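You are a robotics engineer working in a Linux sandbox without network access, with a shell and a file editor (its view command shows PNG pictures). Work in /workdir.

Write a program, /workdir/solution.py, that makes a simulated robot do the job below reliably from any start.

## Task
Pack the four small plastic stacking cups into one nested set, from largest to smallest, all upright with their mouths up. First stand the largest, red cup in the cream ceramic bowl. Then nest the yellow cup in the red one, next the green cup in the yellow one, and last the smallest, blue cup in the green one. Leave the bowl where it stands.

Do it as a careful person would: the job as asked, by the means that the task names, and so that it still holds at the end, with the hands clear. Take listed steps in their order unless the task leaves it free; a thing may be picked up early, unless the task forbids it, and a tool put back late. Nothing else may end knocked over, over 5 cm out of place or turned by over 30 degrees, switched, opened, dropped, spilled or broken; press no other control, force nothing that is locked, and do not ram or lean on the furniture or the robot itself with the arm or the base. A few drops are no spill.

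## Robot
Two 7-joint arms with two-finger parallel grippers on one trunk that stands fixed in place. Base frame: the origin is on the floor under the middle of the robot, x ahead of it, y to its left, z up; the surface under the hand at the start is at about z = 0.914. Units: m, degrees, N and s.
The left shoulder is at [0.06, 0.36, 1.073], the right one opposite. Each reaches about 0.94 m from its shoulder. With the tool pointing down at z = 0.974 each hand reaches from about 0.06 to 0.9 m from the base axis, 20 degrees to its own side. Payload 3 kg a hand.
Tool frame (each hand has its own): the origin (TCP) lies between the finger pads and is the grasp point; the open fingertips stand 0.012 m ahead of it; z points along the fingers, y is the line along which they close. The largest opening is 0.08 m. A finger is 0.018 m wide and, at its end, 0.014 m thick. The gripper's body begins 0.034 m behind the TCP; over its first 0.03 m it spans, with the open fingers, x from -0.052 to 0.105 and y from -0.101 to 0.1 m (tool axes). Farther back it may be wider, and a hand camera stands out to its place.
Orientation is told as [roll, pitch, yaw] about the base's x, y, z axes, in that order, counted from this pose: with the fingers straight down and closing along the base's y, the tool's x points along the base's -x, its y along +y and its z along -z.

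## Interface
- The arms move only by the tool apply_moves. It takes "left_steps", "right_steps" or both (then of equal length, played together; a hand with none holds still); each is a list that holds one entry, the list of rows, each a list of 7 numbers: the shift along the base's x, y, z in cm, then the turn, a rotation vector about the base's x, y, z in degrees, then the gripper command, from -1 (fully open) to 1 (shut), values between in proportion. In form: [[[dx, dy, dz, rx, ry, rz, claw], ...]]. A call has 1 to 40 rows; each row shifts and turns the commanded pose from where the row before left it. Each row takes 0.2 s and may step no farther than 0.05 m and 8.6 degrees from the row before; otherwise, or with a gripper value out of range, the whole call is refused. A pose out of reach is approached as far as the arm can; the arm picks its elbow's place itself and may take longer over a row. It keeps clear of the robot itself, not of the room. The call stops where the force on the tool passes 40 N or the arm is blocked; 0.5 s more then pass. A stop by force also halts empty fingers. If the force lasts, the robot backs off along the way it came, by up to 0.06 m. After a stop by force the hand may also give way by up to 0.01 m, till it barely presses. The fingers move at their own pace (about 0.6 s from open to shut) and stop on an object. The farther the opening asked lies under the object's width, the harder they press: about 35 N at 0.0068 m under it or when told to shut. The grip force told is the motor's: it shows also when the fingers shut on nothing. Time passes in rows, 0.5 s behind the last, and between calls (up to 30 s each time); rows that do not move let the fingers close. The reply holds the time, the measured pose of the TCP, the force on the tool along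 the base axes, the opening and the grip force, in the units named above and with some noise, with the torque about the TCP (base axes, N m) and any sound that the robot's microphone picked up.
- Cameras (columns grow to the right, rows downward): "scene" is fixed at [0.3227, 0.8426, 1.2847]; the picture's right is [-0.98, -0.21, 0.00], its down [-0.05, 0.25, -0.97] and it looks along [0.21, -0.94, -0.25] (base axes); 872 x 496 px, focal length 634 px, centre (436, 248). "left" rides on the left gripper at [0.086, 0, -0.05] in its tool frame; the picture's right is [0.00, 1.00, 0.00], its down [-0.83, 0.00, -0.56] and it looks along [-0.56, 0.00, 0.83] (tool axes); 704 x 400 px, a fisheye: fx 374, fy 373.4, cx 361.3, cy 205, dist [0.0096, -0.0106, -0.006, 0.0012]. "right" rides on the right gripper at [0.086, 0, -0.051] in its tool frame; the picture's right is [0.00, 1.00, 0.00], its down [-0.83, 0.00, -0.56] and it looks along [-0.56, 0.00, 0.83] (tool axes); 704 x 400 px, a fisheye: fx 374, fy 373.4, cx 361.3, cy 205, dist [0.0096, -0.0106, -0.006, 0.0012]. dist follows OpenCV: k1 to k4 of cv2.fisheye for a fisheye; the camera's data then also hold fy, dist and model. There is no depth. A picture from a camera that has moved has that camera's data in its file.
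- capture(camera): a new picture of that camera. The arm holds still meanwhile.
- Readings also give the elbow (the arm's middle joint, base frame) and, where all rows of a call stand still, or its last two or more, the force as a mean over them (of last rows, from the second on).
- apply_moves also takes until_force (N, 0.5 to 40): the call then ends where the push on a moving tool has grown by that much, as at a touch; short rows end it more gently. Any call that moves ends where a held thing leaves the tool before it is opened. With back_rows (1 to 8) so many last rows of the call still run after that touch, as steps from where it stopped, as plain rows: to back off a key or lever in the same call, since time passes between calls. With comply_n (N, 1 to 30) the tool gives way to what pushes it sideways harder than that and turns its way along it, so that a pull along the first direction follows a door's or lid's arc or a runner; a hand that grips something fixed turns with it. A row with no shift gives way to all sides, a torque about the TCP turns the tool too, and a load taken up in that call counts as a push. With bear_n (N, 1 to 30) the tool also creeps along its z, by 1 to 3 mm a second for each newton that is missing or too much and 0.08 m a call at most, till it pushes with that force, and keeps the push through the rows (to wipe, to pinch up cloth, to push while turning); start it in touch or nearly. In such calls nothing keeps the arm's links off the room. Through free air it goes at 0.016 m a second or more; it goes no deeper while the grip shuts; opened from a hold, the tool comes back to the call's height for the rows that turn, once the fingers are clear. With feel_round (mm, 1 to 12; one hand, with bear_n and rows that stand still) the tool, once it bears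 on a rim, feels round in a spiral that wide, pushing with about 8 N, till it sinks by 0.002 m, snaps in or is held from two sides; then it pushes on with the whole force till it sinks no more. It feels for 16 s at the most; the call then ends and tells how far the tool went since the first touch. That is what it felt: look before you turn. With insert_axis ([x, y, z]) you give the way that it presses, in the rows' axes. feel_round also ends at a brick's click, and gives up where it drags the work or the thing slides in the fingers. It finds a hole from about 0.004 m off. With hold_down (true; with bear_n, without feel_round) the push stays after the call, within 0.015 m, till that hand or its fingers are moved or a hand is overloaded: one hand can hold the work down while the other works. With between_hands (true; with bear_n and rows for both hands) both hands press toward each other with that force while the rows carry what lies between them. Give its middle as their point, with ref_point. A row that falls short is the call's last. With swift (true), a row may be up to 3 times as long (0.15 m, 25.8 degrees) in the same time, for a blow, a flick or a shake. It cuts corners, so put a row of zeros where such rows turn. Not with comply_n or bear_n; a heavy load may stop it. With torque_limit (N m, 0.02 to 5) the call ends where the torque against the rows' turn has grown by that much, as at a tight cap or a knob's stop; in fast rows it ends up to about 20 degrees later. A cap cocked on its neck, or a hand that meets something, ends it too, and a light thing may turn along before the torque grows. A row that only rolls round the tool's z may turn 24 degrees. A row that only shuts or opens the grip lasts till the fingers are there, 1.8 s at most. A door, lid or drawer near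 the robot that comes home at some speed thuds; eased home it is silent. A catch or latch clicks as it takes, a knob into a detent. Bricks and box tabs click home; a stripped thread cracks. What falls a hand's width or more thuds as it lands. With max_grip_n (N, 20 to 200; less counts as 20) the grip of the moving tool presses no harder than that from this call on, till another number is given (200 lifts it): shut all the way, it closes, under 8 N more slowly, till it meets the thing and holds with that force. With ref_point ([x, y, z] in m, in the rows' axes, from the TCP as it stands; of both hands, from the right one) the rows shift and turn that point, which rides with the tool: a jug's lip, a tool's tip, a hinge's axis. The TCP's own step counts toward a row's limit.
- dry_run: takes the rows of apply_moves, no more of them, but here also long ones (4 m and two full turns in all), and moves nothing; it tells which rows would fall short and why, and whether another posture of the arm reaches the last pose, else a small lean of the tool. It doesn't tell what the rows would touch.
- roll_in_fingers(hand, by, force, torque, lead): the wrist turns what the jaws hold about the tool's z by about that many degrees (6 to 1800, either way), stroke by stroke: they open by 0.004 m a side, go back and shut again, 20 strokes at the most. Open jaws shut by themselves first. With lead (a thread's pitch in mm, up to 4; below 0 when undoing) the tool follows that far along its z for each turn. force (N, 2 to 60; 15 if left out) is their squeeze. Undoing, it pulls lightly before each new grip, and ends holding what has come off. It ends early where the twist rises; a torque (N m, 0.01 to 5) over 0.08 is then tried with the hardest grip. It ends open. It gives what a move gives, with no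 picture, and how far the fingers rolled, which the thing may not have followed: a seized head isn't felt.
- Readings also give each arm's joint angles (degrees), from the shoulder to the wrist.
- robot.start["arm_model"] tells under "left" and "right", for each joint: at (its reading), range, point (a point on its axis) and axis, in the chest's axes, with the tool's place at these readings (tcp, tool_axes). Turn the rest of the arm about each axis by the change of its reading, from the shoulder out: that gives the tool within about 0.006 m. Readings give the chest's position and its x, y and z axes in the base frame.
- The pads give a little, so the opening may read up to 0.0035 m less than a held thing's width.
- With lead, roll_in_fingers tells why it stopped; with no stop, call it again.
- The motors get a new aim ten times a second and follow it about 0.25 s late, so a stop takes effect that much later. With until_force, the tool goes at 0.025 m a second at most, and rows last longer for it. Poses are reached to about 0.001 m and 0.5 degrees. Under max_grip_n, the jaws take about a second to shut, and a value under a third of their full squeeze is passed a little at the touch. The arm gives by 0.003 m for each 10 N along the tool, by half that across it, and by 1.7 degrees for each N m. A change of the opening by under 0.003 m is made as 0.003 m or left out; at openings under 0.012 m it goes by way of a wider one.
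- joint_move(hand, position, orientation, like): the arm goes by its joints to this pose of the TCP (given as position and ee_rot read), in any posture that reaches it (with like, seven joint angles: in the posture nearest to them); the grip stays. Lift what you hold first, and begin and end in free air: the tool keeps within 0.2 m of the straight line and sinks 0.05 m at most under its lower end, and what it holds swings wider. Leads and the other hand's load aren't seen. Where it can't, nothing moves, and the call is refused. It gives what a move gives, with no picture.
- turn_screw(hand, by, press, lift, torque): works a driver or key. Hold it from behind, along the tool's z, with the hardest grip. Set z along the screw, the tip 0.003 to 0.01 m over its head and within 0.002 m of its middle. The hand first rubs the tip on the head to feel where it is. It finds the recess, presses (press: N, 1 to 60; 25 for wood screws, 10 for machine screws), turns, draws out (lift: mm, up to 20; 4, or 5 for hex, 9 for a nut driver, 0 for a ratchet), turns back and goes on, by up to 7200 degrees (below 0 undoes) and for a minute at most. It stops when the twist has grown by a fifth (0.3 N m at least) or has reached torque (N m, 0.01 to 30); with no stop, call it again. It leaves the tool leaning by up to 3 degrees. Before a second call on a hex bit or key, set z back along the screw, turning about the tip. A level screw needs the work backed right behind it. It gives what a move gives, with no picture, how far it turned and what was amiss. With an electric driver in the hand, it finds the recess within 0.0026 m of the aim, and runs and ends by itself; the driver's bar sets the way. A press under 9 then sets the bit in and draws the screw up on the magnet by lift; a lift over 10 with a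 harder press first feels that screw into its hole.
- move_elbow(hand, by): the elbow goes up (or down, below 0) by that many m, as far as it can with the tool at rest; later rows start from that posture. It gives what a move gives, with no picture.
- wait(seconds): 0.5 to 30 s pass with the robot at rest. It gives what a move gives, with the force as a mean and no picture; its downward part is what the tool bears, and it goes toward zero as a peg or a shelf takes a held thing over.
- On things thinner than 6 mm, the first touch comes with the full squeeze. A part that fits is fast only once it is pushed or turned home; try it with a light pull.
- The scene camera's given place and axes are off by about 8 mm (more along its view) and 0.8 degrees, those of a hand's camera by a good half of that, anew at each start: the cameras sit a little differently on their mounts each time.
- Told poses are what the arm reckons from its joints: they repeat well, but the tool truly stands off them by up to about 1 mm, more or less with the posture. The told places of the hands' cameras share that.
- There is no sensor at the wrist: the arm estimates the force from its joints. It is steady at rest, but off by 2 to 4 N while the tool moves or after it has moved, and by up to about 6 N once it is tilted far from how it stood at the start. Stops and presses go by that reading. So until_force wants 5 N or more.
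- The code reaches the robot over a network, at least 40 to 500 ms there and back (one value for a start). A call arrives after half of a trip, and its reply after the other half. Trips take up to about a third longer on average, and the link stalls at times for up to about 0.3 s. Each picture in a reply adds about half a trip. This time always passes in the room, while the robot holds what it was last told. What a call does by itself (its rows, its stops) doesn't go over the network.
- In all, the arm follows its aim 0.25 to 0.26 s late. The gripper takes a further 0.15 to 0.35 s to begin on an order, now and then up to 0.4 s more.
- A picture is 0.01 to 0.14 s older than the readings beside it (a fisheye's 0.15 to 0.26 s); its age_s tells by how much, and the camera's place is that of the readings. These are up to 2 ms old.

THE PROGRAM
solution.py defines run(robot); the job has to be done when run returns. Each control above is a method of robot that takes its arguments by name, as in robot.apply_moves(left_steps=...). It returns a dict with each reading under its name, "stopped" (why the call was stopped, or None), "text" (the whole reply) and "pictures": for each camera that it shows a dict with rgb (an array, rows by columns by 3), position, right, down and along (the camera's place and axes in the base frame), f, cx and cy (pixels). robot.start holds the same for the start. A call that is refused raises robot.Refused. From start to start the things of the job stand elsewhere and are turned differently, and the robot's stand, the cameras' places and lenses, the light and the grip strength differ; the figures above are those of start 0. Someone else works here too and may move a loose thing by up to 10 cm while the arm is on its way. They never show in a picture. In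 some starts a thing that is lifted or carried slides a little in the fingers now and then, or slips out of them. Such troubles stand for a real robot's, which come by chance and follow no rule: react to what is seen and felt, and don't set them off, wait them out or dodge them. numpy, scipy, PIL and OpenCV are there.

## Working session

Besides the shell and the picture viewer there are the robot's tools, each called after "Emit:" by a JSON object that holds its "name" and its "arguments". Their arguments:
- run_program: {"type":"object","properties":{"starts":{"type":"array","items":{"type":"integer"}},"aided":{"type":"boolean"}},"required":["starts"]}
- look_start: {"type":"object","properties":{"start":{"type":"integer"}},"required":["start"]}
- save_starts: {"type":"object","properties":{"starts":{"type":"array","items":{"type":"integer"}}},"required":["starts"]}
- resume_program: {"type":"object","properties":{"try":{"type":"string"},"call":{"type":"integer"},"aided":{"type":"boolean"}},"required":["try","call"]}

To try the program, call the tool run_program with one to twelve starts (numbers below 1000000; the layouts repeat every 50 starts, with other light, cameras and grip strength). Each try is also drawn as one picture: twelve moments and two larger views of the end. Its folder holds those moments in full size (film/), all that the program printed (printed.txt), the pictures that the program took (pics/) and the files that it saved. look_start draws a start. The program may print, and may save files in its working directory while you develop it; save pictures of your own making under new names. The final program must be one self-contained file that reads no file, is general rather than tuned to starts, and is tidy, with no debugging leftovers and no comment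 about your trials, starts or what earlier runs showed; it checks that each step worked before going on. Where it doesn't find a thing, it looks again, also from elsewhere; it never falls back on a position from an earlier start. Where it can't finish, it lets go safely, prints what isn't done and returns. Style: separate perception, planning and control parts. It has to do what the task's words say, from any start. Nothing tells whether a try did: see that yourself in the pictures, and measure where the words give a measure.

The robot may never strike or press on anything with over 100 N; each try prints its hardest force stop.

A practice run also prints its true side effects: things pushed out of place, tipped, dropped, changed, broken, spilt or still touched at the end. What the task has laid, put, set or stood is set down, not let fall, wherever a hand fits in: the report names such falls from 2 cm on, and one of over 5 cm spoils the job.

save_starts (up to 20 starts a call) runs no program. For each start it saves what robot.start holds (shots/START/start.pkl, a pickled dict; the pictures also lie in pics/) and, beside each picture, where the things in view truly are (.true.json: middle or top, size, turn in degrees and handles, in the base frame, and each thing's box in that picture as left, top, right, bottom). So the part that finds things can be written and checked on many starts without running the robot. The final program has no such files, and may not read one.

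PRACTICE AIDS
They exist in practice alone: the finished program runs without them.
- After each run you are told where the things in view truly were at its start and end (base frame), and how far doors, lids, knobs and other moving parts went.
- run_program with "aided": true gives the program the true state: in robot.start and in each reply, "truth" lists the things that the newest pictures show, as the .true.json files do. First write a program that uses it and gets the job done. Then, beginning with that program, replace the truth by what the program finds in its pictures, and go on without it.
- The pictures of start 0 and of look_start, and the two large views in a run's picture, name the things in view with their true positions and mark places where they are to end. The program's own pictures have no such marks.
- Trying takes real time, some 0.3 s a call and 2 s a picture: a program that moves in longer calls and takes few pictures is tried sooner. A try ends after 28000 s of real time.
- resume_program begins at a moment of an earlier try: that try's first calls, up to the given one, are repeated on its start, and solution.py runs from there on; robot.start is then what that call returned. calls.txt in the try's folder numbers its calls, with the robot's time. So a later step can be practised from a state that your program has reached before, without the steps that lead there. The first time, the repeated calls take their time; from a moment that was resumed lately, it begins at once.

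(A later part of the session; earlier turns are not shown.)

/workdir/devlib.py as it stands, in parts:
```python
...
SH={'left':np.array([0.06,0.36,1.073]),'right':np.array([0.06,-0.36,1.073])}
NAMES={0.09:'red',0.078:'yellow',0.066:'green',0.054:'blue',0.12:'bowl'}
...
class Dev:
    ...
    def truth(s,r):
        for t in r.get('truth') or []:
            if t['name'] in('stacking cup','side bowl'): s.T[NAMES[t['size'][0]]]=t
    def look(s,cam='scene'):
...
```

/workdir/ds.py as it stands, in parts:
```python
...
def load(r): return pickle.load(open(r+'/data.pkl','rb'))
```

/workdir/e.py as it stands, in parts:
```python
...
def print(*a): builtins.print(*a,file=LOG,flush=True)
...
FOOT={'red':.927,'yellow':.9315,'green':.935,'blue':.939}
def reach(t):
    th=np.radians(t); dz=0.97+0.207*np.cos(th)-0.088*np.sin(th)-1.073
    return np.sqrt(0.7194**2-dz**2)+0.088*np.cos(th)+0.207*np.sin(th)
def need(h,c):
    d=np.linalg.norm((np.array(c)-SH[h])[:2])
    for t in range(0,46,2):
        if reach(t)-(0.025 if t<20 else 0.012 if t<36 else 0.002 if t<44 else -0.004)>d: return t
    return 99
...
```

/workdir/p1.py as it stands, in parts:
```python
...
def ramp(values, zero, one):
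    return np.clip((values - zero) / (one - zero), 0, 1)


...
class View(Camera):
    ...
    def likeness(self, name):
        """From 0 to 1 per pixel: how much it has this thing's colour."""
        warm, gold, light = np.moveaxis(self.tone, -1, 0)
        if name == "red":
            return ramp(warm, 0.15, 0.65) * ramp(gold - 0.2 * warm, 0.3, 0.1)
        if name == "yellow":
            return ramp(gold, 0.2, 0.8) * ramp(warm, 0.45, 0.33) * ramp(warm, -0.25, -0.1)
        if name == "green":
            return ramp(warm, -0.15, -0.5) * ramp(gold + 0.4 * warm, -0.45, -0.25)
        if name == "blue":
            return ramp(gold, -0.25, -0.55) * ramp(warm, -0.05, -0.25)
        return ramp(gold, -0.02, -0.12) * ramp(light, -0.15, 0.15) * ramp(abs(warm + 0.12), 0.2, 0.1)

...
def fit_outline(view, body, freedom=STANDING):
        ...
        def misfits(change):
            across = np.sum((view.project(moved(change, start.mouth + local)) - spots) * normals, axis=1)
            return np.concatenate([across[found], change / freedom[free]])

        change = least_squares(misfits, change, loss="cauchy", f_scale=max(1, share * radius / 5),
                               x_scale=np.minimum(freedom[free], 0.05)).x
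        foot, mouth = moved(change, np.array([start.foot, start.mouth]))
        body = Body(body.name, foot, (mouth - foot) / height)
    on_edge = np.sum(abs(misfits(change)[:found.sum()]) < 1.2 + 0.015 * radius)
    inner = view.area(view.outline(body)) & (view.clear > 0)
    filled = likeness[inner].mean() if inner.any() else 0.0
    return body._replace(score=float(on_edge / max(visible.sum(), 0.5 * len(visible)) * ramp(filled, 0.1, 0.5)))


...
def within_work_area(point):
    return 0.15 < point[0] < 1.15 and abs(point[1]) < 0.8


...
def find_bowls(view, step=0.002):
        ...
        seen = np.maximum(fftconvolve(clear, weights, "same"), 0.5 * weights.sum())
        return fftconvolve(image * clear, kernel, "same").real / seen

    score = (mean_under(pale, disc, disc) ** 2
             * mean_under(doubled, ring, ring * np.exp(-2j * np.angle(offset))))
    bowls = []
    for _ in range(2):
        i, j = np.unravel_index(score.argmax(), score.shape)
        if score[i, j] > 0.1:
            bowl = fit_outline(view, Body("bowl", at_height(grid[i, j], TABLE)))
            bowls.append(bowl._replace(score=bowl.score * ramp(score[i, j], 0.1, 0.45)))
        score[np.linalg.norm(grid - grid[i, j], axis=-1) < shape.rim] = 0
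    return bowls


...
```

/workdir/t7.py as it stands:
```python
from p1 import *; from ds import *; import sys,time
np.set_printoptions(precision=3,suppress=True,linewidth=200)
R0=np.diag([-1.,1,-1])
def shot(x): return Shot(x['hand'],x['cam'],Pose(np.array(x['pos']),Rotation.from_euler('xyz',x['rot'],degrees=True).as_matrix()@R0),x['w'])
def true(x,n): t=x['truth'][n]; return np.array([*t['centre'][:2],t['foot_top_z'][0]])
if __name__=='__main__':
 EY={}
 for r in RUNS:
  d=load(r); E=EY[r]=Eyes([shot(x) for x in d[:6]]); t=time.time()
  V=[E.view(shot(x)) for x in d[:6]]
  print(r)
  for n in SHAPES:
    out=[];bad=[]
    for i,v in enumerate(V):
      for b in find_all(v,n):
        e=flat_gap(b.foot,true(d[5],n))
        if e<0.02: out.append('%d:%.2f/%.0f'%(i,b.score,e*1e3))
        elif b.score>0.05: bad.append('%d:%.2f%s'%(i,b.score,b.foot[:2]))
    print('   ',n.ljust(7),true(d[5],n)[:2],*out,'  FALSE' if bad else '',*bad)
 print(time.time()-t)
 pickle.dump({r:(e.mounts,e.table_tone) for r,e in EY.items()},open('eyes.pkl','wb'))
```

View /workdir/v/a.png

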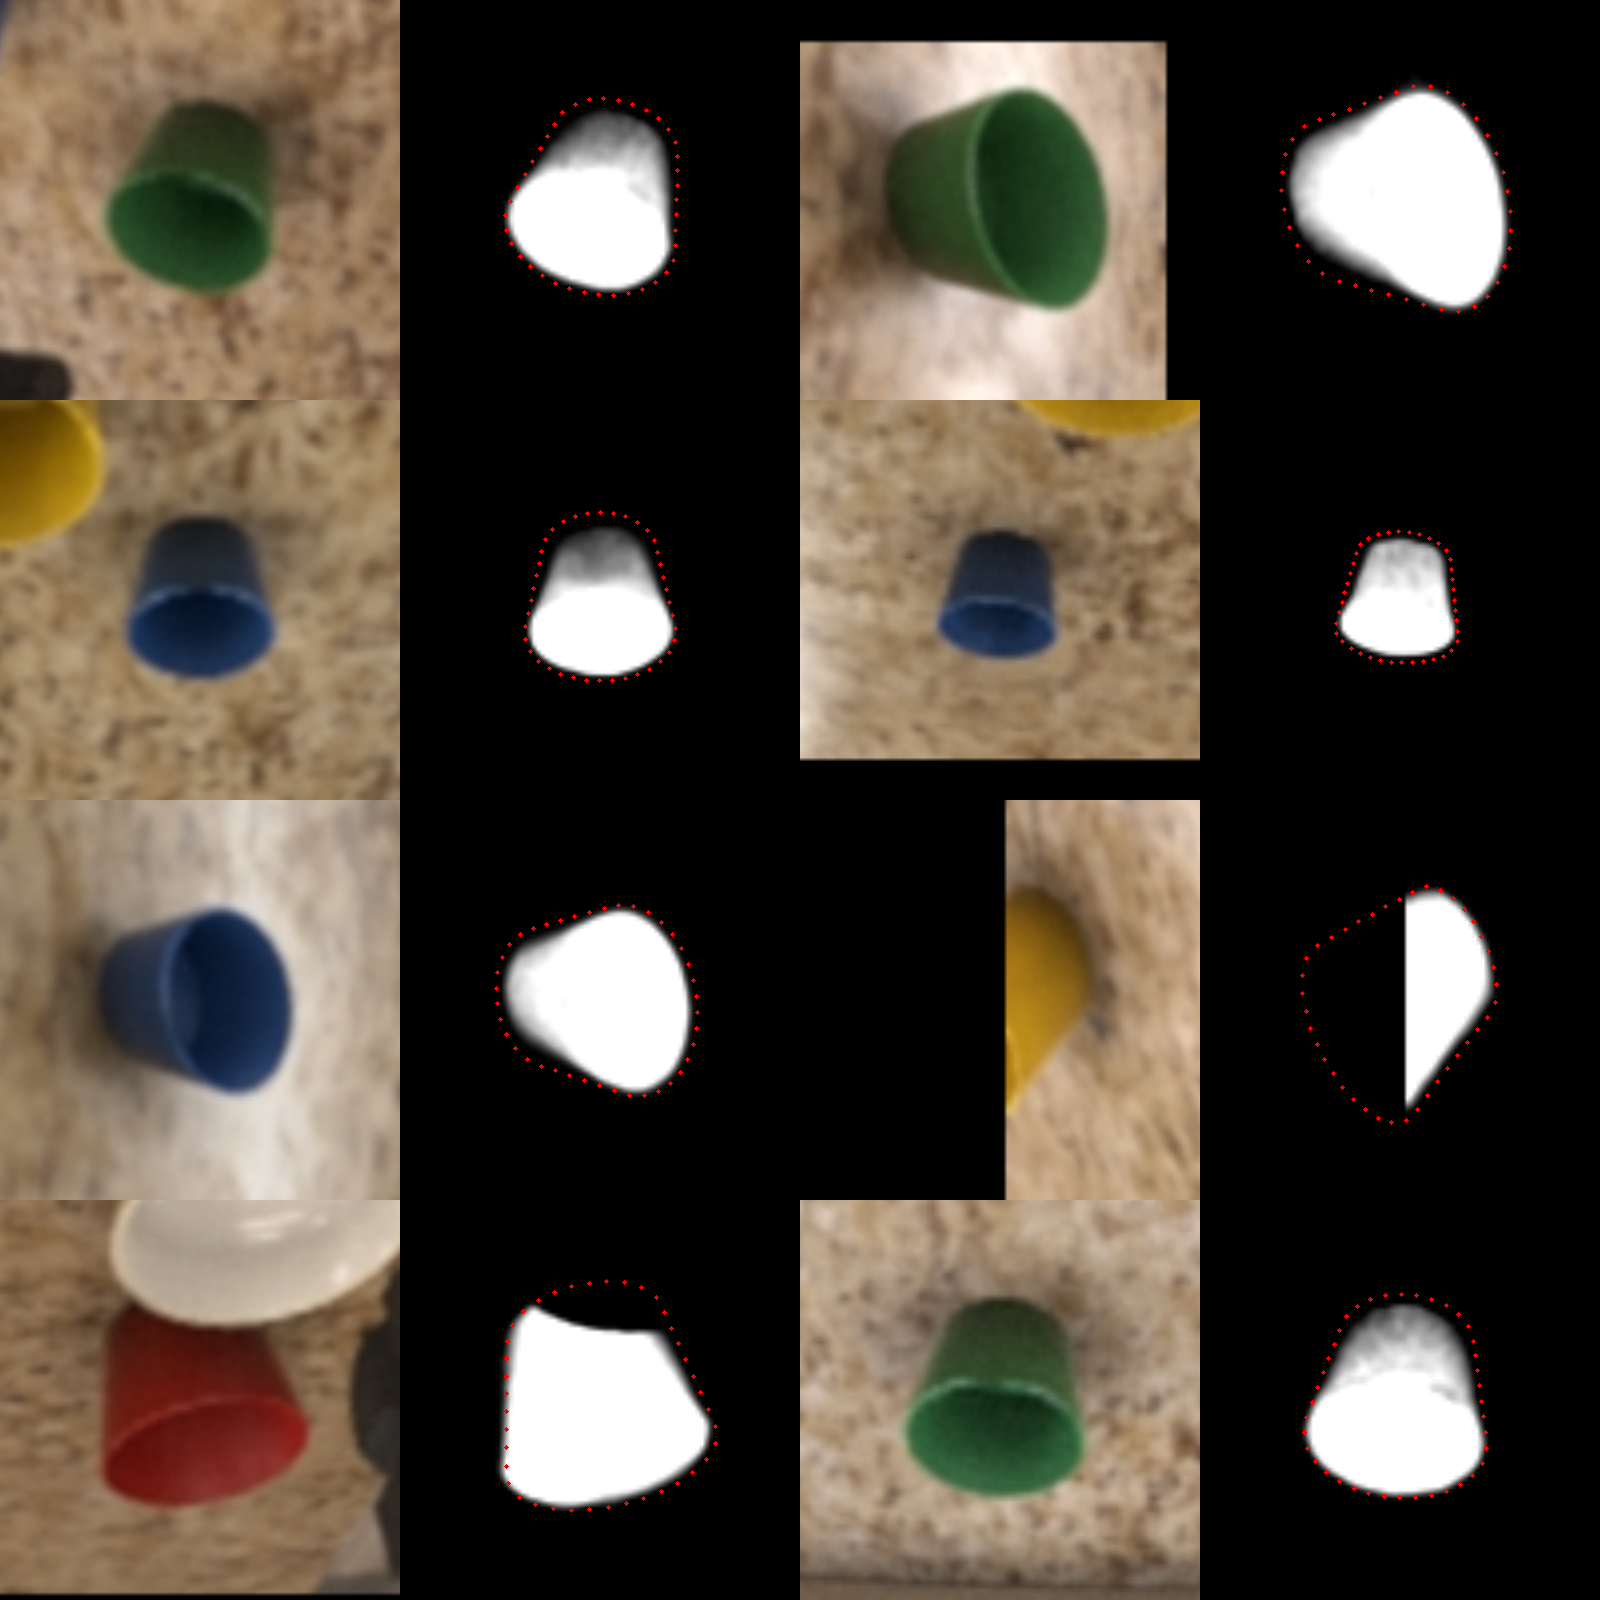

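```bash
cd /workdir && python3 - <<'EOF'
s=open('p1.py').read()
s=s.replace('''return ramp(warm, -0.15, -0.5) * ramp(gold + 0.4 * warm, -0.45, -0.25)''','''return ramp(gold - 1.4 * warm, 0.15, 0.6) * ramp(warm, -0.02, -0.16) * ramp(gold, -0.3, -0.15)''')
s=s.replace('''return ramp(gold, -0.25, -0.55) * ramp(warm, -0.05, -0.25)''','''return ramp(gold + 0.5 * warm, -0.36, -0.6) * ramp(gold, -0.2, -0.3)''')
s=s.replace("< 1.2 + 0.015 * radius","< 2 + 0.015 * radius")
s=s.replace("return 0.15 < point[0] < 1.15 and abs(point[1]) < 0.8","return 0.15 < point[0] < 1.1 and abs(point[1]) < 0.75 and np.hypot(point[0]-0.06,abs(point[1])-0.36)>0.24")
s=s.replace("if score[i, j] > 0.1:","if score[i, j] > 0.1 and within_work_area(grid[i, j]):")
open('p1.py','w').write(s)
EOF
python3 t7.py | grep -v "red\|yellow" | cut -c1-220
python3 - <<'EOF'
import pickle,json,numpy as np,glob
s=pickle.load(open('/workdir/shots/0/start.pkl','rb'))
for h in('left','right'): print(h,[j['range'] for j in s['arm_model'][h]['joints']] if 'joints' in s['arm_model'][h] else s['arm_model'][h])
print([k for k in s])
EOF
grep -A1 "^go" runs/009_start12/log.txt | grep "^  " | head -20
```

```text
runs/008_start13
    bowl    [0.813 0.04 ] 0:1.00/3 1:1.00/2 2:0.88/0 3:1.00/3 4:0.90/0 5:0.99/2   FALSE 0:0.13[0.388 0.408] 1:0.43[ 0.801 -0.633] 4:0.08[0.735 0.408] 5:0.27[ 0.836 -0.613]
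    green   [ 0.929 -0.106] 0:0.94/3 3:1.00/3 
    blue    [ 0.938 -0.328] 1:0.59/7 3:0.68/4 
runs/008_start19
    bowl    [0.507 0.008] 0:0.66/5 2:0.91/1 3:0.98/2 4:1.00/2 5:0.98/2   FALSE 0:0.28[ 0.623 -0.004] 1:0.19[ 0.639 -0.055] 1:0.08[ 0.598 -0.538] 4:0.14[ 0.844 -0.05 ] 5:0.10[ 0.8   -0.566]
    green   [0.963 0.154] 0:0.96/4 1:1.00/4 2:1.00/2 
    blue    [ 0.775 -0.139] 0:0.49/5 1:0.54/1 2:0.49/5 3:0.60/2 4:0.89/5 5:0.79/1 
runs/008_start20
    bowl    [0.42  0.033] 0:0.74/2 2:0.99/4 3:0.98/3   FALSE 0:0.13[ 0.377 -0.069] 1:0.30[ 0.518 -0.381] 1:0.13[0.576 0.065] 4:0.10[ 0.713 -0.059] 4:0.06[0.791 0.429] 5:0.07[ 0.649 -0.515] 5:0.09[ 0.803 -0.055]
    green   [0.572 0.205] 0:0.75/2 1:0.93/3 2:0.99/2 3:1.00/3 4:0.93/2 5:1.00/3 
    blue    [0.722 0.135] 0:0.52/7 1:0.59/5 2:0.65/2 3:0.73/5 4:0.79/1 5:0.91/4 
runs/009_start12
    bowl    [0.444 0.055] 1:0.64/2 2:1.00/3 3:0.99/6 5:1.00/3   FALSE 1:0.22[ 1.11 -0.45] 4:0.09[0.789 0.432] 4:0.11[ 0.769 -0.032] 5:0.16[ 0.774 -0.042]
    green   [0.646 0.206] 0:0.83/1 1:0.96/1 2:0.89/2 3:1.00/2 4:0.98/1 5:0.97/2   FALSE 1:0.20[ 0.962 -0.718]
    blue    [ 0.856 -0.053] 0:0.53/6 1:0.47/1 2:0.78/9 3:0.58/4 4:0.61/4 5:0.64/4 
runs/009_start14
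    bowl    [0.38  0.097] 0:0.50/2 2:1.00/3   FALSE 0:0.35[0.392 0.406] 1:0.08[ 0.65  -0.518] 1:0.09[0.645 0.02 ] 3:0.19[0.221 0.127] 4:0.05[0.791 0.429] 4:0.05[ 0.794 -0.054] 5:0.16[ 0.809 -0.05 ] 5:0.08[ 0.657 -0.525]
    green   [0.795 0.182] 0:1.00/3 1:0.98/2 2:0.88/1 3:1.00/4 4:0.97/1 5:0.98/3 
    blue    [ 0.73  -0.007] 0:0.67/3 1:0.69/0 2:0.64/3 3:0.88/2 4:0.77/2 5:0.67/1 
runs/009_start15
    bowl    [ 0.668 -0.011] 0:1.00/1 1:1.00/2 2:0.52/1 3:1.00/2 4:0.78/0 5:1.00/2   FALSE 4:0.10[0.719 0.404] 5:0.23[ 0.782 -0.072]
    green   [0.696 0.189] 0:0.82/1 1:0.99/1 2:0.84/0 3:1.00/1 4:1.00/0 5:1.00/3 
    blue    [ 0.763 -0.336] 0:0.69/6 1:0.50/2 2:0.94/11 3:0.82/3 5:1.00/2 
runs/009_start16
    bowl    [0.418 0.111] 0:0.50/3 2:1.00/3 4:0.56/2 5:1.00/0   FALSE 1:0.24[0.972 0.038] 1:0.11[0.555 0.078] 3:0.18[ 0.706 -0.103] 4:0.27[ 0.852 -0.038] 5:0.10[ 0.777 -0.041]
    green   [0.607 0.269] 0:0.91/0 1:0.98/4 2:1.00/2 3:1.00/4 4:1.00/2 5:0.96/5   FALSE 1:0.17[ 0.984 -0.666] 3:0.14[ 1.012 -0.371] 5:0.22[ 0.88  -0.611]
    blue    [ 0.786 -0.122] 0:0.40/3 1:0.60/1 2:0.57/4 3:0.79/0 4:0.88/5 5:0.77/0 
runs/009_start17
    bowl    [ 0.799 -0.017] 0:1.00/1 1:1.00/0 2:0.88/1 3:1.00/2 4:0.55/3 5:0.97/2   FALSE 0:0.38[ 0.8   -0.585] 1:0.21[ 0.92  -0.478] 4:0.06[0.719 0.401] 5:0.10[ 0.793 -0.616]
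    green   [0.872 0.162] 0:1.00/2 1:1.00/3 2:0.95/2 5:0.93/3 
    blue    [ 0.891 -0.428] 0:0.73/6 1:0.59/8 
runs/009_start18
    bowl    [ 0.558 -0.008] 0:0.74/2 1:0.81/2 2:0.89/2 3:0.90/2 4:0.98/1 5:1.00/1   FALSE 0:0.11[ 0.547 -0.1  ] 1:0.26[ 0.54  -0.403] 4:0.30[ 0.868 -0.048] 5:0.20[ 0.738 -0.523]
    green   [0.88 0.16] 0:1.00/1 2:0.91/1 5:0.94/3 
    blue    [ 0.803 -0.119] 0:0.40/6 1:0.41/8 2:0.68/7 3:0.56/0 4:0.61/4 5:0.74/0 
runs/009_start21
    bowl    [ 0.58  -0.049] 0:0.59/2 1:0.80/1 2:0.95/2 3:1.00/2 4:1.00/2 5:1.00/2   FALSE 0:0.25[ 0.772 -0.38 ] 1:0.08[ 0.759 -0.435] 5:0.10[ 0.793 -0.433]
    green   [0.786 0.329] 0:0.77/2 2:0.75/2 3:1.00/3 4:1.00/3 
    blue    [ 0.794 -0.032] 0:0.65/7 1:0.55/3 2:0.42/5 3:0.90/3 4:0.46/4 5:0.71/1 
runs/009_start22
    bowl    [ 0.595 -0.087] 0:0.97/2 1:0.49/1 2:0.98/1 3:0.89/1 4:1.00/0 5:0.99/0   FALSE 0:0.17[0.547 0.271] 4:0.07[ 0.74  -0.065] 5:0.23[ 0.732 -0.52 ]
    green   [ 0.832 -0.077] 0:0.97/3 1:0.95/1 2:0.96/5 3:0.91/1 4:0.91/2 5:0.88/2 
    blue    [ 0.749 -0.165] 0:0.49/4 1:0.51/3 2:0.45/6 3:0.60/3 4:0.88/7 5:0.88/2 
runs/009_start23
    bowl    [0.539 0.137] 0:0.71/2 1:1.00/1 2:1.00/1 3:1.00/4 4:0.99/2 5:1.00/2   FALSE 0:0.12[ 0.624 -0.058] 1:0.33[0.409 0.094] 4:0.25[ 0.708 -0.067] 5:0.12[ 0.658 -0.62 ]
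    green   [0.688 0.194] 0:0.78/1 1:0.96/3 2:0.91/2 3:1.00/4 4:1.00/1 5:1.00/3   FALSE 5:0.17[ 0.864 -0.677]
    blue    [ 0.837 -0.164] 0:0.58/7 1:0.60/8 3:0.61/4 5:0.66/3 
runs/009_start24
    bowl    [0.546 0.006] 0:0.73/2 1:1.00/1 2:0.82/3 3:0.86/0 4:0.99/2 5:0.99/0   FALSE 0:0.09[0.55  0.353] 1:0.41[ 0.785 -0.597] 4:0.21[ 0.873 -0.048] 5:0.16[ 0.832 -0.571]
    green   [ 0.789 -0.082] 0:1.00/1 1:0.88/4 2:1.00/3 3:0.94/2 4:0.97/2 5:0.97/1 
    blue    [ 0.935 -0.363] 0:0.34/6 1:0.53/6 3:0.67/4 
runs/009_start5
    bowl    [ 0.772 -0.085] 0:0.97/2 1:0.99/2 2:0.97/2 3:0.99/1 4:0.67/2 5:0.70/2   FALSE 0:0.23[ 0.54  -0.221] 4:0.13[ 0.839 -0.06 ] 5:0.31[ 0.736 -0.536]
    green   [0.761 0.148] 0:0.95/2 1:0.97/3 2:0.88/2 3:1.00/3 4:1.00/1 5:0.98/2 
    blue    [ 0.904 -0.238] 1:0.63/5 3:0.52/2 
runs/009_start9
    bowl    [0.423 0.051] 2:0.88/3 3:0.98/1 5:0.44/2   FALSE 0:0.14[ 0.597 -0.068] 1:0.25[ 0.558 -0.434] 1:0.08[ 0.658 -0.541] 4:0.07[ 0.84  -0.051] 5:0.10[ 0.707 -0.575]
    green   [0.691 0.267] 0:0.77/1 1:0.98/4 2:1.00/1 3:1.00/3 4:1.00/1 
    blue    [ 0.768 -0.124] 0:0.52/4 1:0.58/3 2:0.47/4 3:0.68/2 4:0.82/3 5:0.77/1 
1.2570793628692627
left {'at': [3.16, -10.41, 2.11, 108.19, 0.35, 82.23, 5.22], 'range': [[-164.0, 164.0], [-99.0, 99.0], [-164.0, 164.0], [6.0, 174.0], [-164.0, 164.0], [-33.0, 179.0], [-209.0, 119.0]], 'point': [[0.06, 0.36, 0.0], [0.06, 0.36, 0.0], [0.003, 0.3631, 0.3108], [0.0838, 0.3556, 0.3257], [0.4738, 0.3197, 0.3554], [0.4738, 0.3197, 0.3554], [0.5614, 0.3118, 0.2484]], 'axis': [[0.0, 0.0, -1.0], [0.0551, 0.9985, 0.0], [0.1804, -0.01, -0.9835], [0.0913, 0.9958, 0.0067], [-0.9867, 0.0896, 0.1355], [0.0905, 0.9959, 0.0006], [0.0002, -0.0006, 1.0]], 'slides': [False, False, False, False, False, False, False], 'tcp': [0.5614, 0.3118, 0.1484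], 'tool_axes': [[-1.0, -0.0005, 0.0002], [-0.0005, 1.0, 0.0006], [-0.0002, 0.0006, -1.0]]}
right {'at': [14.59, 6.81, 5.2, 84.88, -0.71, 88.29, 19.81], 'range': [[-164.0, 164.0], [-99.0, 99.0], [-164.0, 164.0], [6.0, 174.0], [-164.0, 164.0], [-33.0, 179.0], [-209.0, 119.0]], 'point': [[0.06, -0.36, 0.0], [0.06, -0.36, 0.0], [0.0963, -0.3506, 0.3138], [0.1733, -0.3228, 0.304], [0.5371, -0.1929, 0.3753], [0.5371, -0.1929, 0.3753], [0.62, -0.1633, 0.2684]], 'axis': [[0.0, 0.0, 1.0], [-0.2519, 0.9678, 0.0], [0.1148, 0.0299, 0.9929], [-0.338, 0.9411, 0.0108], [0.9406, 0.3382, -0.029], [-0.3383, 0.941, -0.0017], [0.0013, -0.0013, -1.0]], 'slides': [False, False, False, False, False, False, False], 'tcp': [0.6202, -0.1634, 0.1684], 'tool_axes': [[-1.0, 0.0006, -0.0013], [0.0006, 1.0, -0.0013], [0.0013, -0.0013, -1.0]]}
['stopped', 'text', 'time_s', 'left_position', 'left_ee_rot', 'left_ft_force', 'left_torque', 'left_grip_width', 'left_grip_force', 'left_joint angles', 'left_elbow', 'right_position', 'right_ee_rot', 'right_ft_force', 'right_torque', 'right_grip_width', 'right_grip_force', 'right_joint angles', 'right_elbow', 'chest position', 'chest axes', 'pictures', 'arm_model']
     [16.2, -31.0, 8.6, 155.7, 6.2, 43.4, -184.6] [-0.0006 -0.0006 -0.0005]
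     [16.4, -22.5, 8.4, 155.6, 6.3, 34.9, -184.7] [ 0.0008 -0.0001  0.0011]
     [16.3, -19.4, 8.9, 157.5, 5.4, 29.8, -183.9] [-0.0006 -0.0003 -0.0003]
     [15.1, -28.9, 9.0, 150.4, 6.1, 46.4, -184.8] [-0.      0.0004 -0.0002]
     [22.7, -27.0, 14.9, 145.3, 9.2, 49.2, -186.9] [ 0.0002  0.0004 -0.0003]
     [21.5, -16.2, 16.5, 138.9, 6.6, 44.8, -184.6] [ 0.0001 -0.0009 -0.0003]
     [21.8, -10.2, 16.9, 144.3, 5.4, 33.6, -184.3] [-0.0002  0.0006  0.0006]
     [21.6, -9.2, 17.1, 144.6, 4.9, 32.2, -183.3] [0.0002 0.0002 0.0084]
     [22.2, -12.7, 16.3, 142.3, 5.9, 38.3, -184.2] [ 0.0003  0.0001 -0.0001]
     [23.5, -22.5, 14.4, 143.7, 7.9, 46.1, -185.7] [-0.0005 -0.0001  0.    ]
     [16.4, 3.8, -2.9, 120.6, 0.0, 43.6, -180.0] [-0.0006 -0.0014 -0.0001]
     [15.9, 11.0, -2.4, 119.2, 1.0, 37.8, -180.9] [-0.0002  0.0005 -0.0001]
     [15.6, 13.2, -2.2, 120.2, 1.2, 34.6, -181.1] [ 0.0004 -0.0006  0.0004]
     [15.4, 6.5, -1.7, 115.2, 0.0, 46.4, -179.7] [-0.0002  0.0009 -0.0016]
     [32.3, -12.6, 14.5, 133.8, 3.9, 46.5, -182.6] [-0.0005 -0.0006  0.0004]
     [31.9, -2.2, 15.1, 125.7, 1.3, 44.8, -181.2] [ 0.0005 -0.0003  0.0001]
     [32.0, 2.8, 15.4, 130.4, -1.3, 34.7, -178.8] [-0.0007  0.0006 -0.0005]
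     [31.9, 3.6, 15.3, 130.7, -1.7, 33.6, -178.6] [0.0005 0.0002 0.008 ]
     [31.6, 0.1, 15.7, 128.2, -0.2, 39.9, -179.9] [-0.0002  0.0001  0.0003]
     [31.7, -8.8, 15.2, 130.6, 3.3, 45.8, -182.0] [-0.0004 -0.0006 -0.0008]
```

```bash
cd /workdir && cat tab.py && cat > t9.py <<'EOF'
import json,glob,numpy as np
exec(open('devlib.py').read()); src=open('e.py').read(); exec(src[src.index('def reach'):src.index('def run')])
L={}
for n in range(40):
    T={}
    for f in glob.glob(f'shots/{n}/pics/*.true.json'):
        for t in json.load(open(f))['things']:
            if t['name'] in('stacking cup','side bowl'): T[NAMES[t['size'][0]]]=t['centre']
    L[n]=T
    if 'bowl' not in T: print(n,'no bowl'); continue
    b=T['bowl']
    print(n,'bowl',b[:2],need('left',b),need('right',b),'|',*['%s %d/%d d%.2f%s'%(k[0],need('left',T[k]),need('right',T[k]),np.linalg.norm((np.array(T[k])-b)[:2]),' *' if min(max(need(h,T[k]),need(h,b)) for h in SH)>26 else '') for k in('red','yellow','green','blue') if k in T])
import pickle; pickle.dump(L,open('layouts.pkl','wb'))
EOF
python3 t9.py
```

```text
import pickle,json,glob,sys,numpy as np
for n in range(50):
    try: s=pickle.load(open(f'shots/{n}/start.pkl','rb'))
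    except: continue
    T={}
    for c in ['scene','left','right']:
        for t in json.load(open(f'shots/{n}/pics/000_{c}.true.json'))['things']:
            T.setdefault((t['name'],tuple(t['centre'])),[t,''])[1]+=c[0]
    print(n,'L',s['left_position'],s['left_ee_rot'],'R',s['right_position'],s['right_ee_rot'],'scene',s['pictures']['scene']['position'],s['pictures']['scene']['f'],s['chest position'])
    for k,(t,c) in sorted(T.items(),key=lambda kv:-kv[1][0].get('size',[0])[0]):
        print('    ',t['name'],t['centre'],t.get('size'),t.get('yaw'),t.get('tilt'),t.get('foot_top_z'),c)
0 bowl [0.4, 0.047] 0 0 | r 0/18 d0.31 y 20/0 d0.40 g 0/44 d0.41 b 20/16 d0.43
1 bowl [0.707, 0.013] 0 0 | r 0/8 d0.19 y 28/0 d0.49 g 18/99 d0.23 b 4/0 d0.22
2 bowl [0.678, 0.005] 0 0 | r 0/0 d0.29 y 0/0 d0.23 g 0/16 d0.18 b 20/32 d0.18
3 bowl [0.654, -0.005] 0 0 | r 0/2 d0.15 y 28/0 d0.36 g 0/99 d0.30 b 99/12 d0.32
4 bowl [0.574, -0.013] 0 0 | r 0/22 d0.35 y 4/0 d0.21 g 10/10 d0.21 b 6/44 d0.30
5 bowl [0.772, -0.085] 20 0 | r 0/0 d0.18 y 99/0 d0.46 g 0/24 d0.23 b 99/20 d0.20
6 bowl [0.814, -0.215] 99 0 | r 0/20 d0.40 y 0/0 d0.26 g 34/99 d0.36 * b 99/0 d0.14
7 bowl [0.359, -0.05] 0 0 | r 0/14 d0.39 y 10/0 d0.30 g 14/20 d0.47 b 0/0 d0.29
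8 bowl [0.744, 0.153] 0 20 | r 0/30 d0.21 y 0/0 d0.42 g 0/99 d0.11 b 0/0 d0.23
9 bowl [0.423, 0.051] 0 0 | r 0/0 d0.15 y 32/0 d0.42 g 0/32 d0.34 b 20/0 d0.39
10 bowl [0.643, -0.114] 0 0 | r 0/0 d0.16 y 12/0 d0.18 g 0/0 d0.19 b 99/6 d0.20
11 bowl [0.406, 0.038] 0 0 | r 0/20 d0.34 y 20/0 d0.43 g 0/12 d0.33 b 0/0 d0.25
12 bowl [0.444, 0.055] 0 0 | r 0/0 d0.13 y 16/0 d0.35 g 0/12 d0.25 b 36/20 d0.43
13 bowl [0.813, 0.04] 12 20 | r 0/0 d0.18 y 16/0 d0.40 g 99/36 d0.19 * b 99/28 d0.39 *
14 bowl [0.38, 0.097] 0 0 | r 0/20 d0.30 y 0/0 d0.40 g 0/38 d0.42 b 0/0 d0.37
15 bowl [0.668, -0.011] 0 0 | r 0/0 d0.30 y 20/0 d0.40 g 0/20 d0.20 b 99/0 d0.34
16 bowl [0.418, 0.111] 0 0 | r 0/12 d0.26 y 14/0 d0.40 g 0/18 d0.25 b 26/0 d0.44
17 bowl [0.799, -0.017] 16 12 | r 0/0 d0.26 y 20/0 d0.41 g 18/99 d0.19 b 99/18 d0.42
18 bowl [0.558, -0.008] 0 0 | r 0/99 d0.41 y 20/0 d0.23 g 20/99 d0.36 b 30/2 d0.27
19 bowl [0.507, 0.008] 0 0 | r 0/99 d0.39 y 36/0 d0.39 g 44/99 d0.48 * b 26/0 d0.31
20 bowl [0.42, 0.033] 0 0 | r 0/0 d0.17 y 0/0 d0.30 g 0/0 d0.23 b 0/16 d0.32
21 bowl [0.58, -0.049] 0 0 | r 0/0 d0.18 y 44/0 d0.27 g 0/99 d0.43 b 16/8 d0.21
22 bowl [0.595, -0.087] 0 0 | r 0/0 d0.16 y 18/0 d0.23 g 32/14 d0.24 b 24/0 d0.17
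23 bowl [0.539, 0.137] 0 0 | r 0/6 d0.26 y 20/0 d0.50 g 0/18 d0.16 b 99/8 d0.42
24 bowl [0.546, 0.006] 0 0 | r 0/34 d0.31 y 99/0 d0.36 g 20/2 d0.26 b 99/26 d0.54
25 bowl [0.685, -0.055] 0 0 | r 0/6 d0.26 y 12/0 d0.18 g 32/0 d0.16 b 99/32 d0.36 *
26 bowl [0.616, -0.013] 0 0 | r 0/0 d0.17 y 99/0 d0.38 g 8/10 d0.17 b 38/28 d0.26 *
27 bowl [0.84, 0.103] 14 36 | r 2/99 d0.17 y 99/0 d0.36 * g 0/0 d0.27 b 0/0 d0.36
28 bowl [0.507, 0.006] 0 0 | r 0/8 d0.24 y 44/0 d0.39 g 20/18 d0.32 b 99/34 d0.46 *
29 bowl [0.563, -0.082] 0 0 | r 0/4 d0.34 y 99/0 d0.31 g 0/0 d0.18 b 44/0 d0.26
30 bowl [0.437, 0.002] 0 0 | r 0/8 d0.35 y 0/0 d0.32 g 0/26 d0.35 b 36/12 d0.42
31 bowl [0.79, -0.032] 16 8 | r 0/22 d0.30 y 0/0 d0.25 g 14/99 d0.30 b 99/20 d0.29
32 bowl [0.599, 0.213] 0 4 | r 0/0 d0.26 y 0/0 d0.45 g 0/0 d0.22 b 0/0 d0.43
33 bowl [0.601, -0.005] 0 0 | r 0/99 d0.40 y 8/0 d0.29 g 0/26 d0.23 b 99/0 d0.39
34 bowl [0.903, 0.071] 32 99 | r 0/0 d0.35 * y 20/0 d0.36 * g 0/99 d0.29 * b 44/20 d0.19 *
35 bowl [0.577, -0.179] 0 0 | r 0/36 d0.45 y 99/0 d0.33 g 8/28 d0.36 b 99/2 d0.36
36 bowl [0.405, -0.111] 0 0 | r 0/20 d0.43 y 24/0 d0.30 g 0/0 d0.22 b 99/8 d0.47
37 bowl [0.832, -0.163] 99 6 | r 0/14 d0.44 y 99/0 d0.30 g 0/0 d0.24 b 99/14 d0.17
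38 bowl [0.528, -0.01] 0 0 | r 0/26 d0.36 y 10/0 d0.27 g 38/99 d0.49 * b 99/20 d0.46
39 bowl [0.6, -0.04] 0 0 | r 0/36 d0.36 y 99/0 d0.30 g 0/4 d0.19 b 99/36 d0.32 *
```

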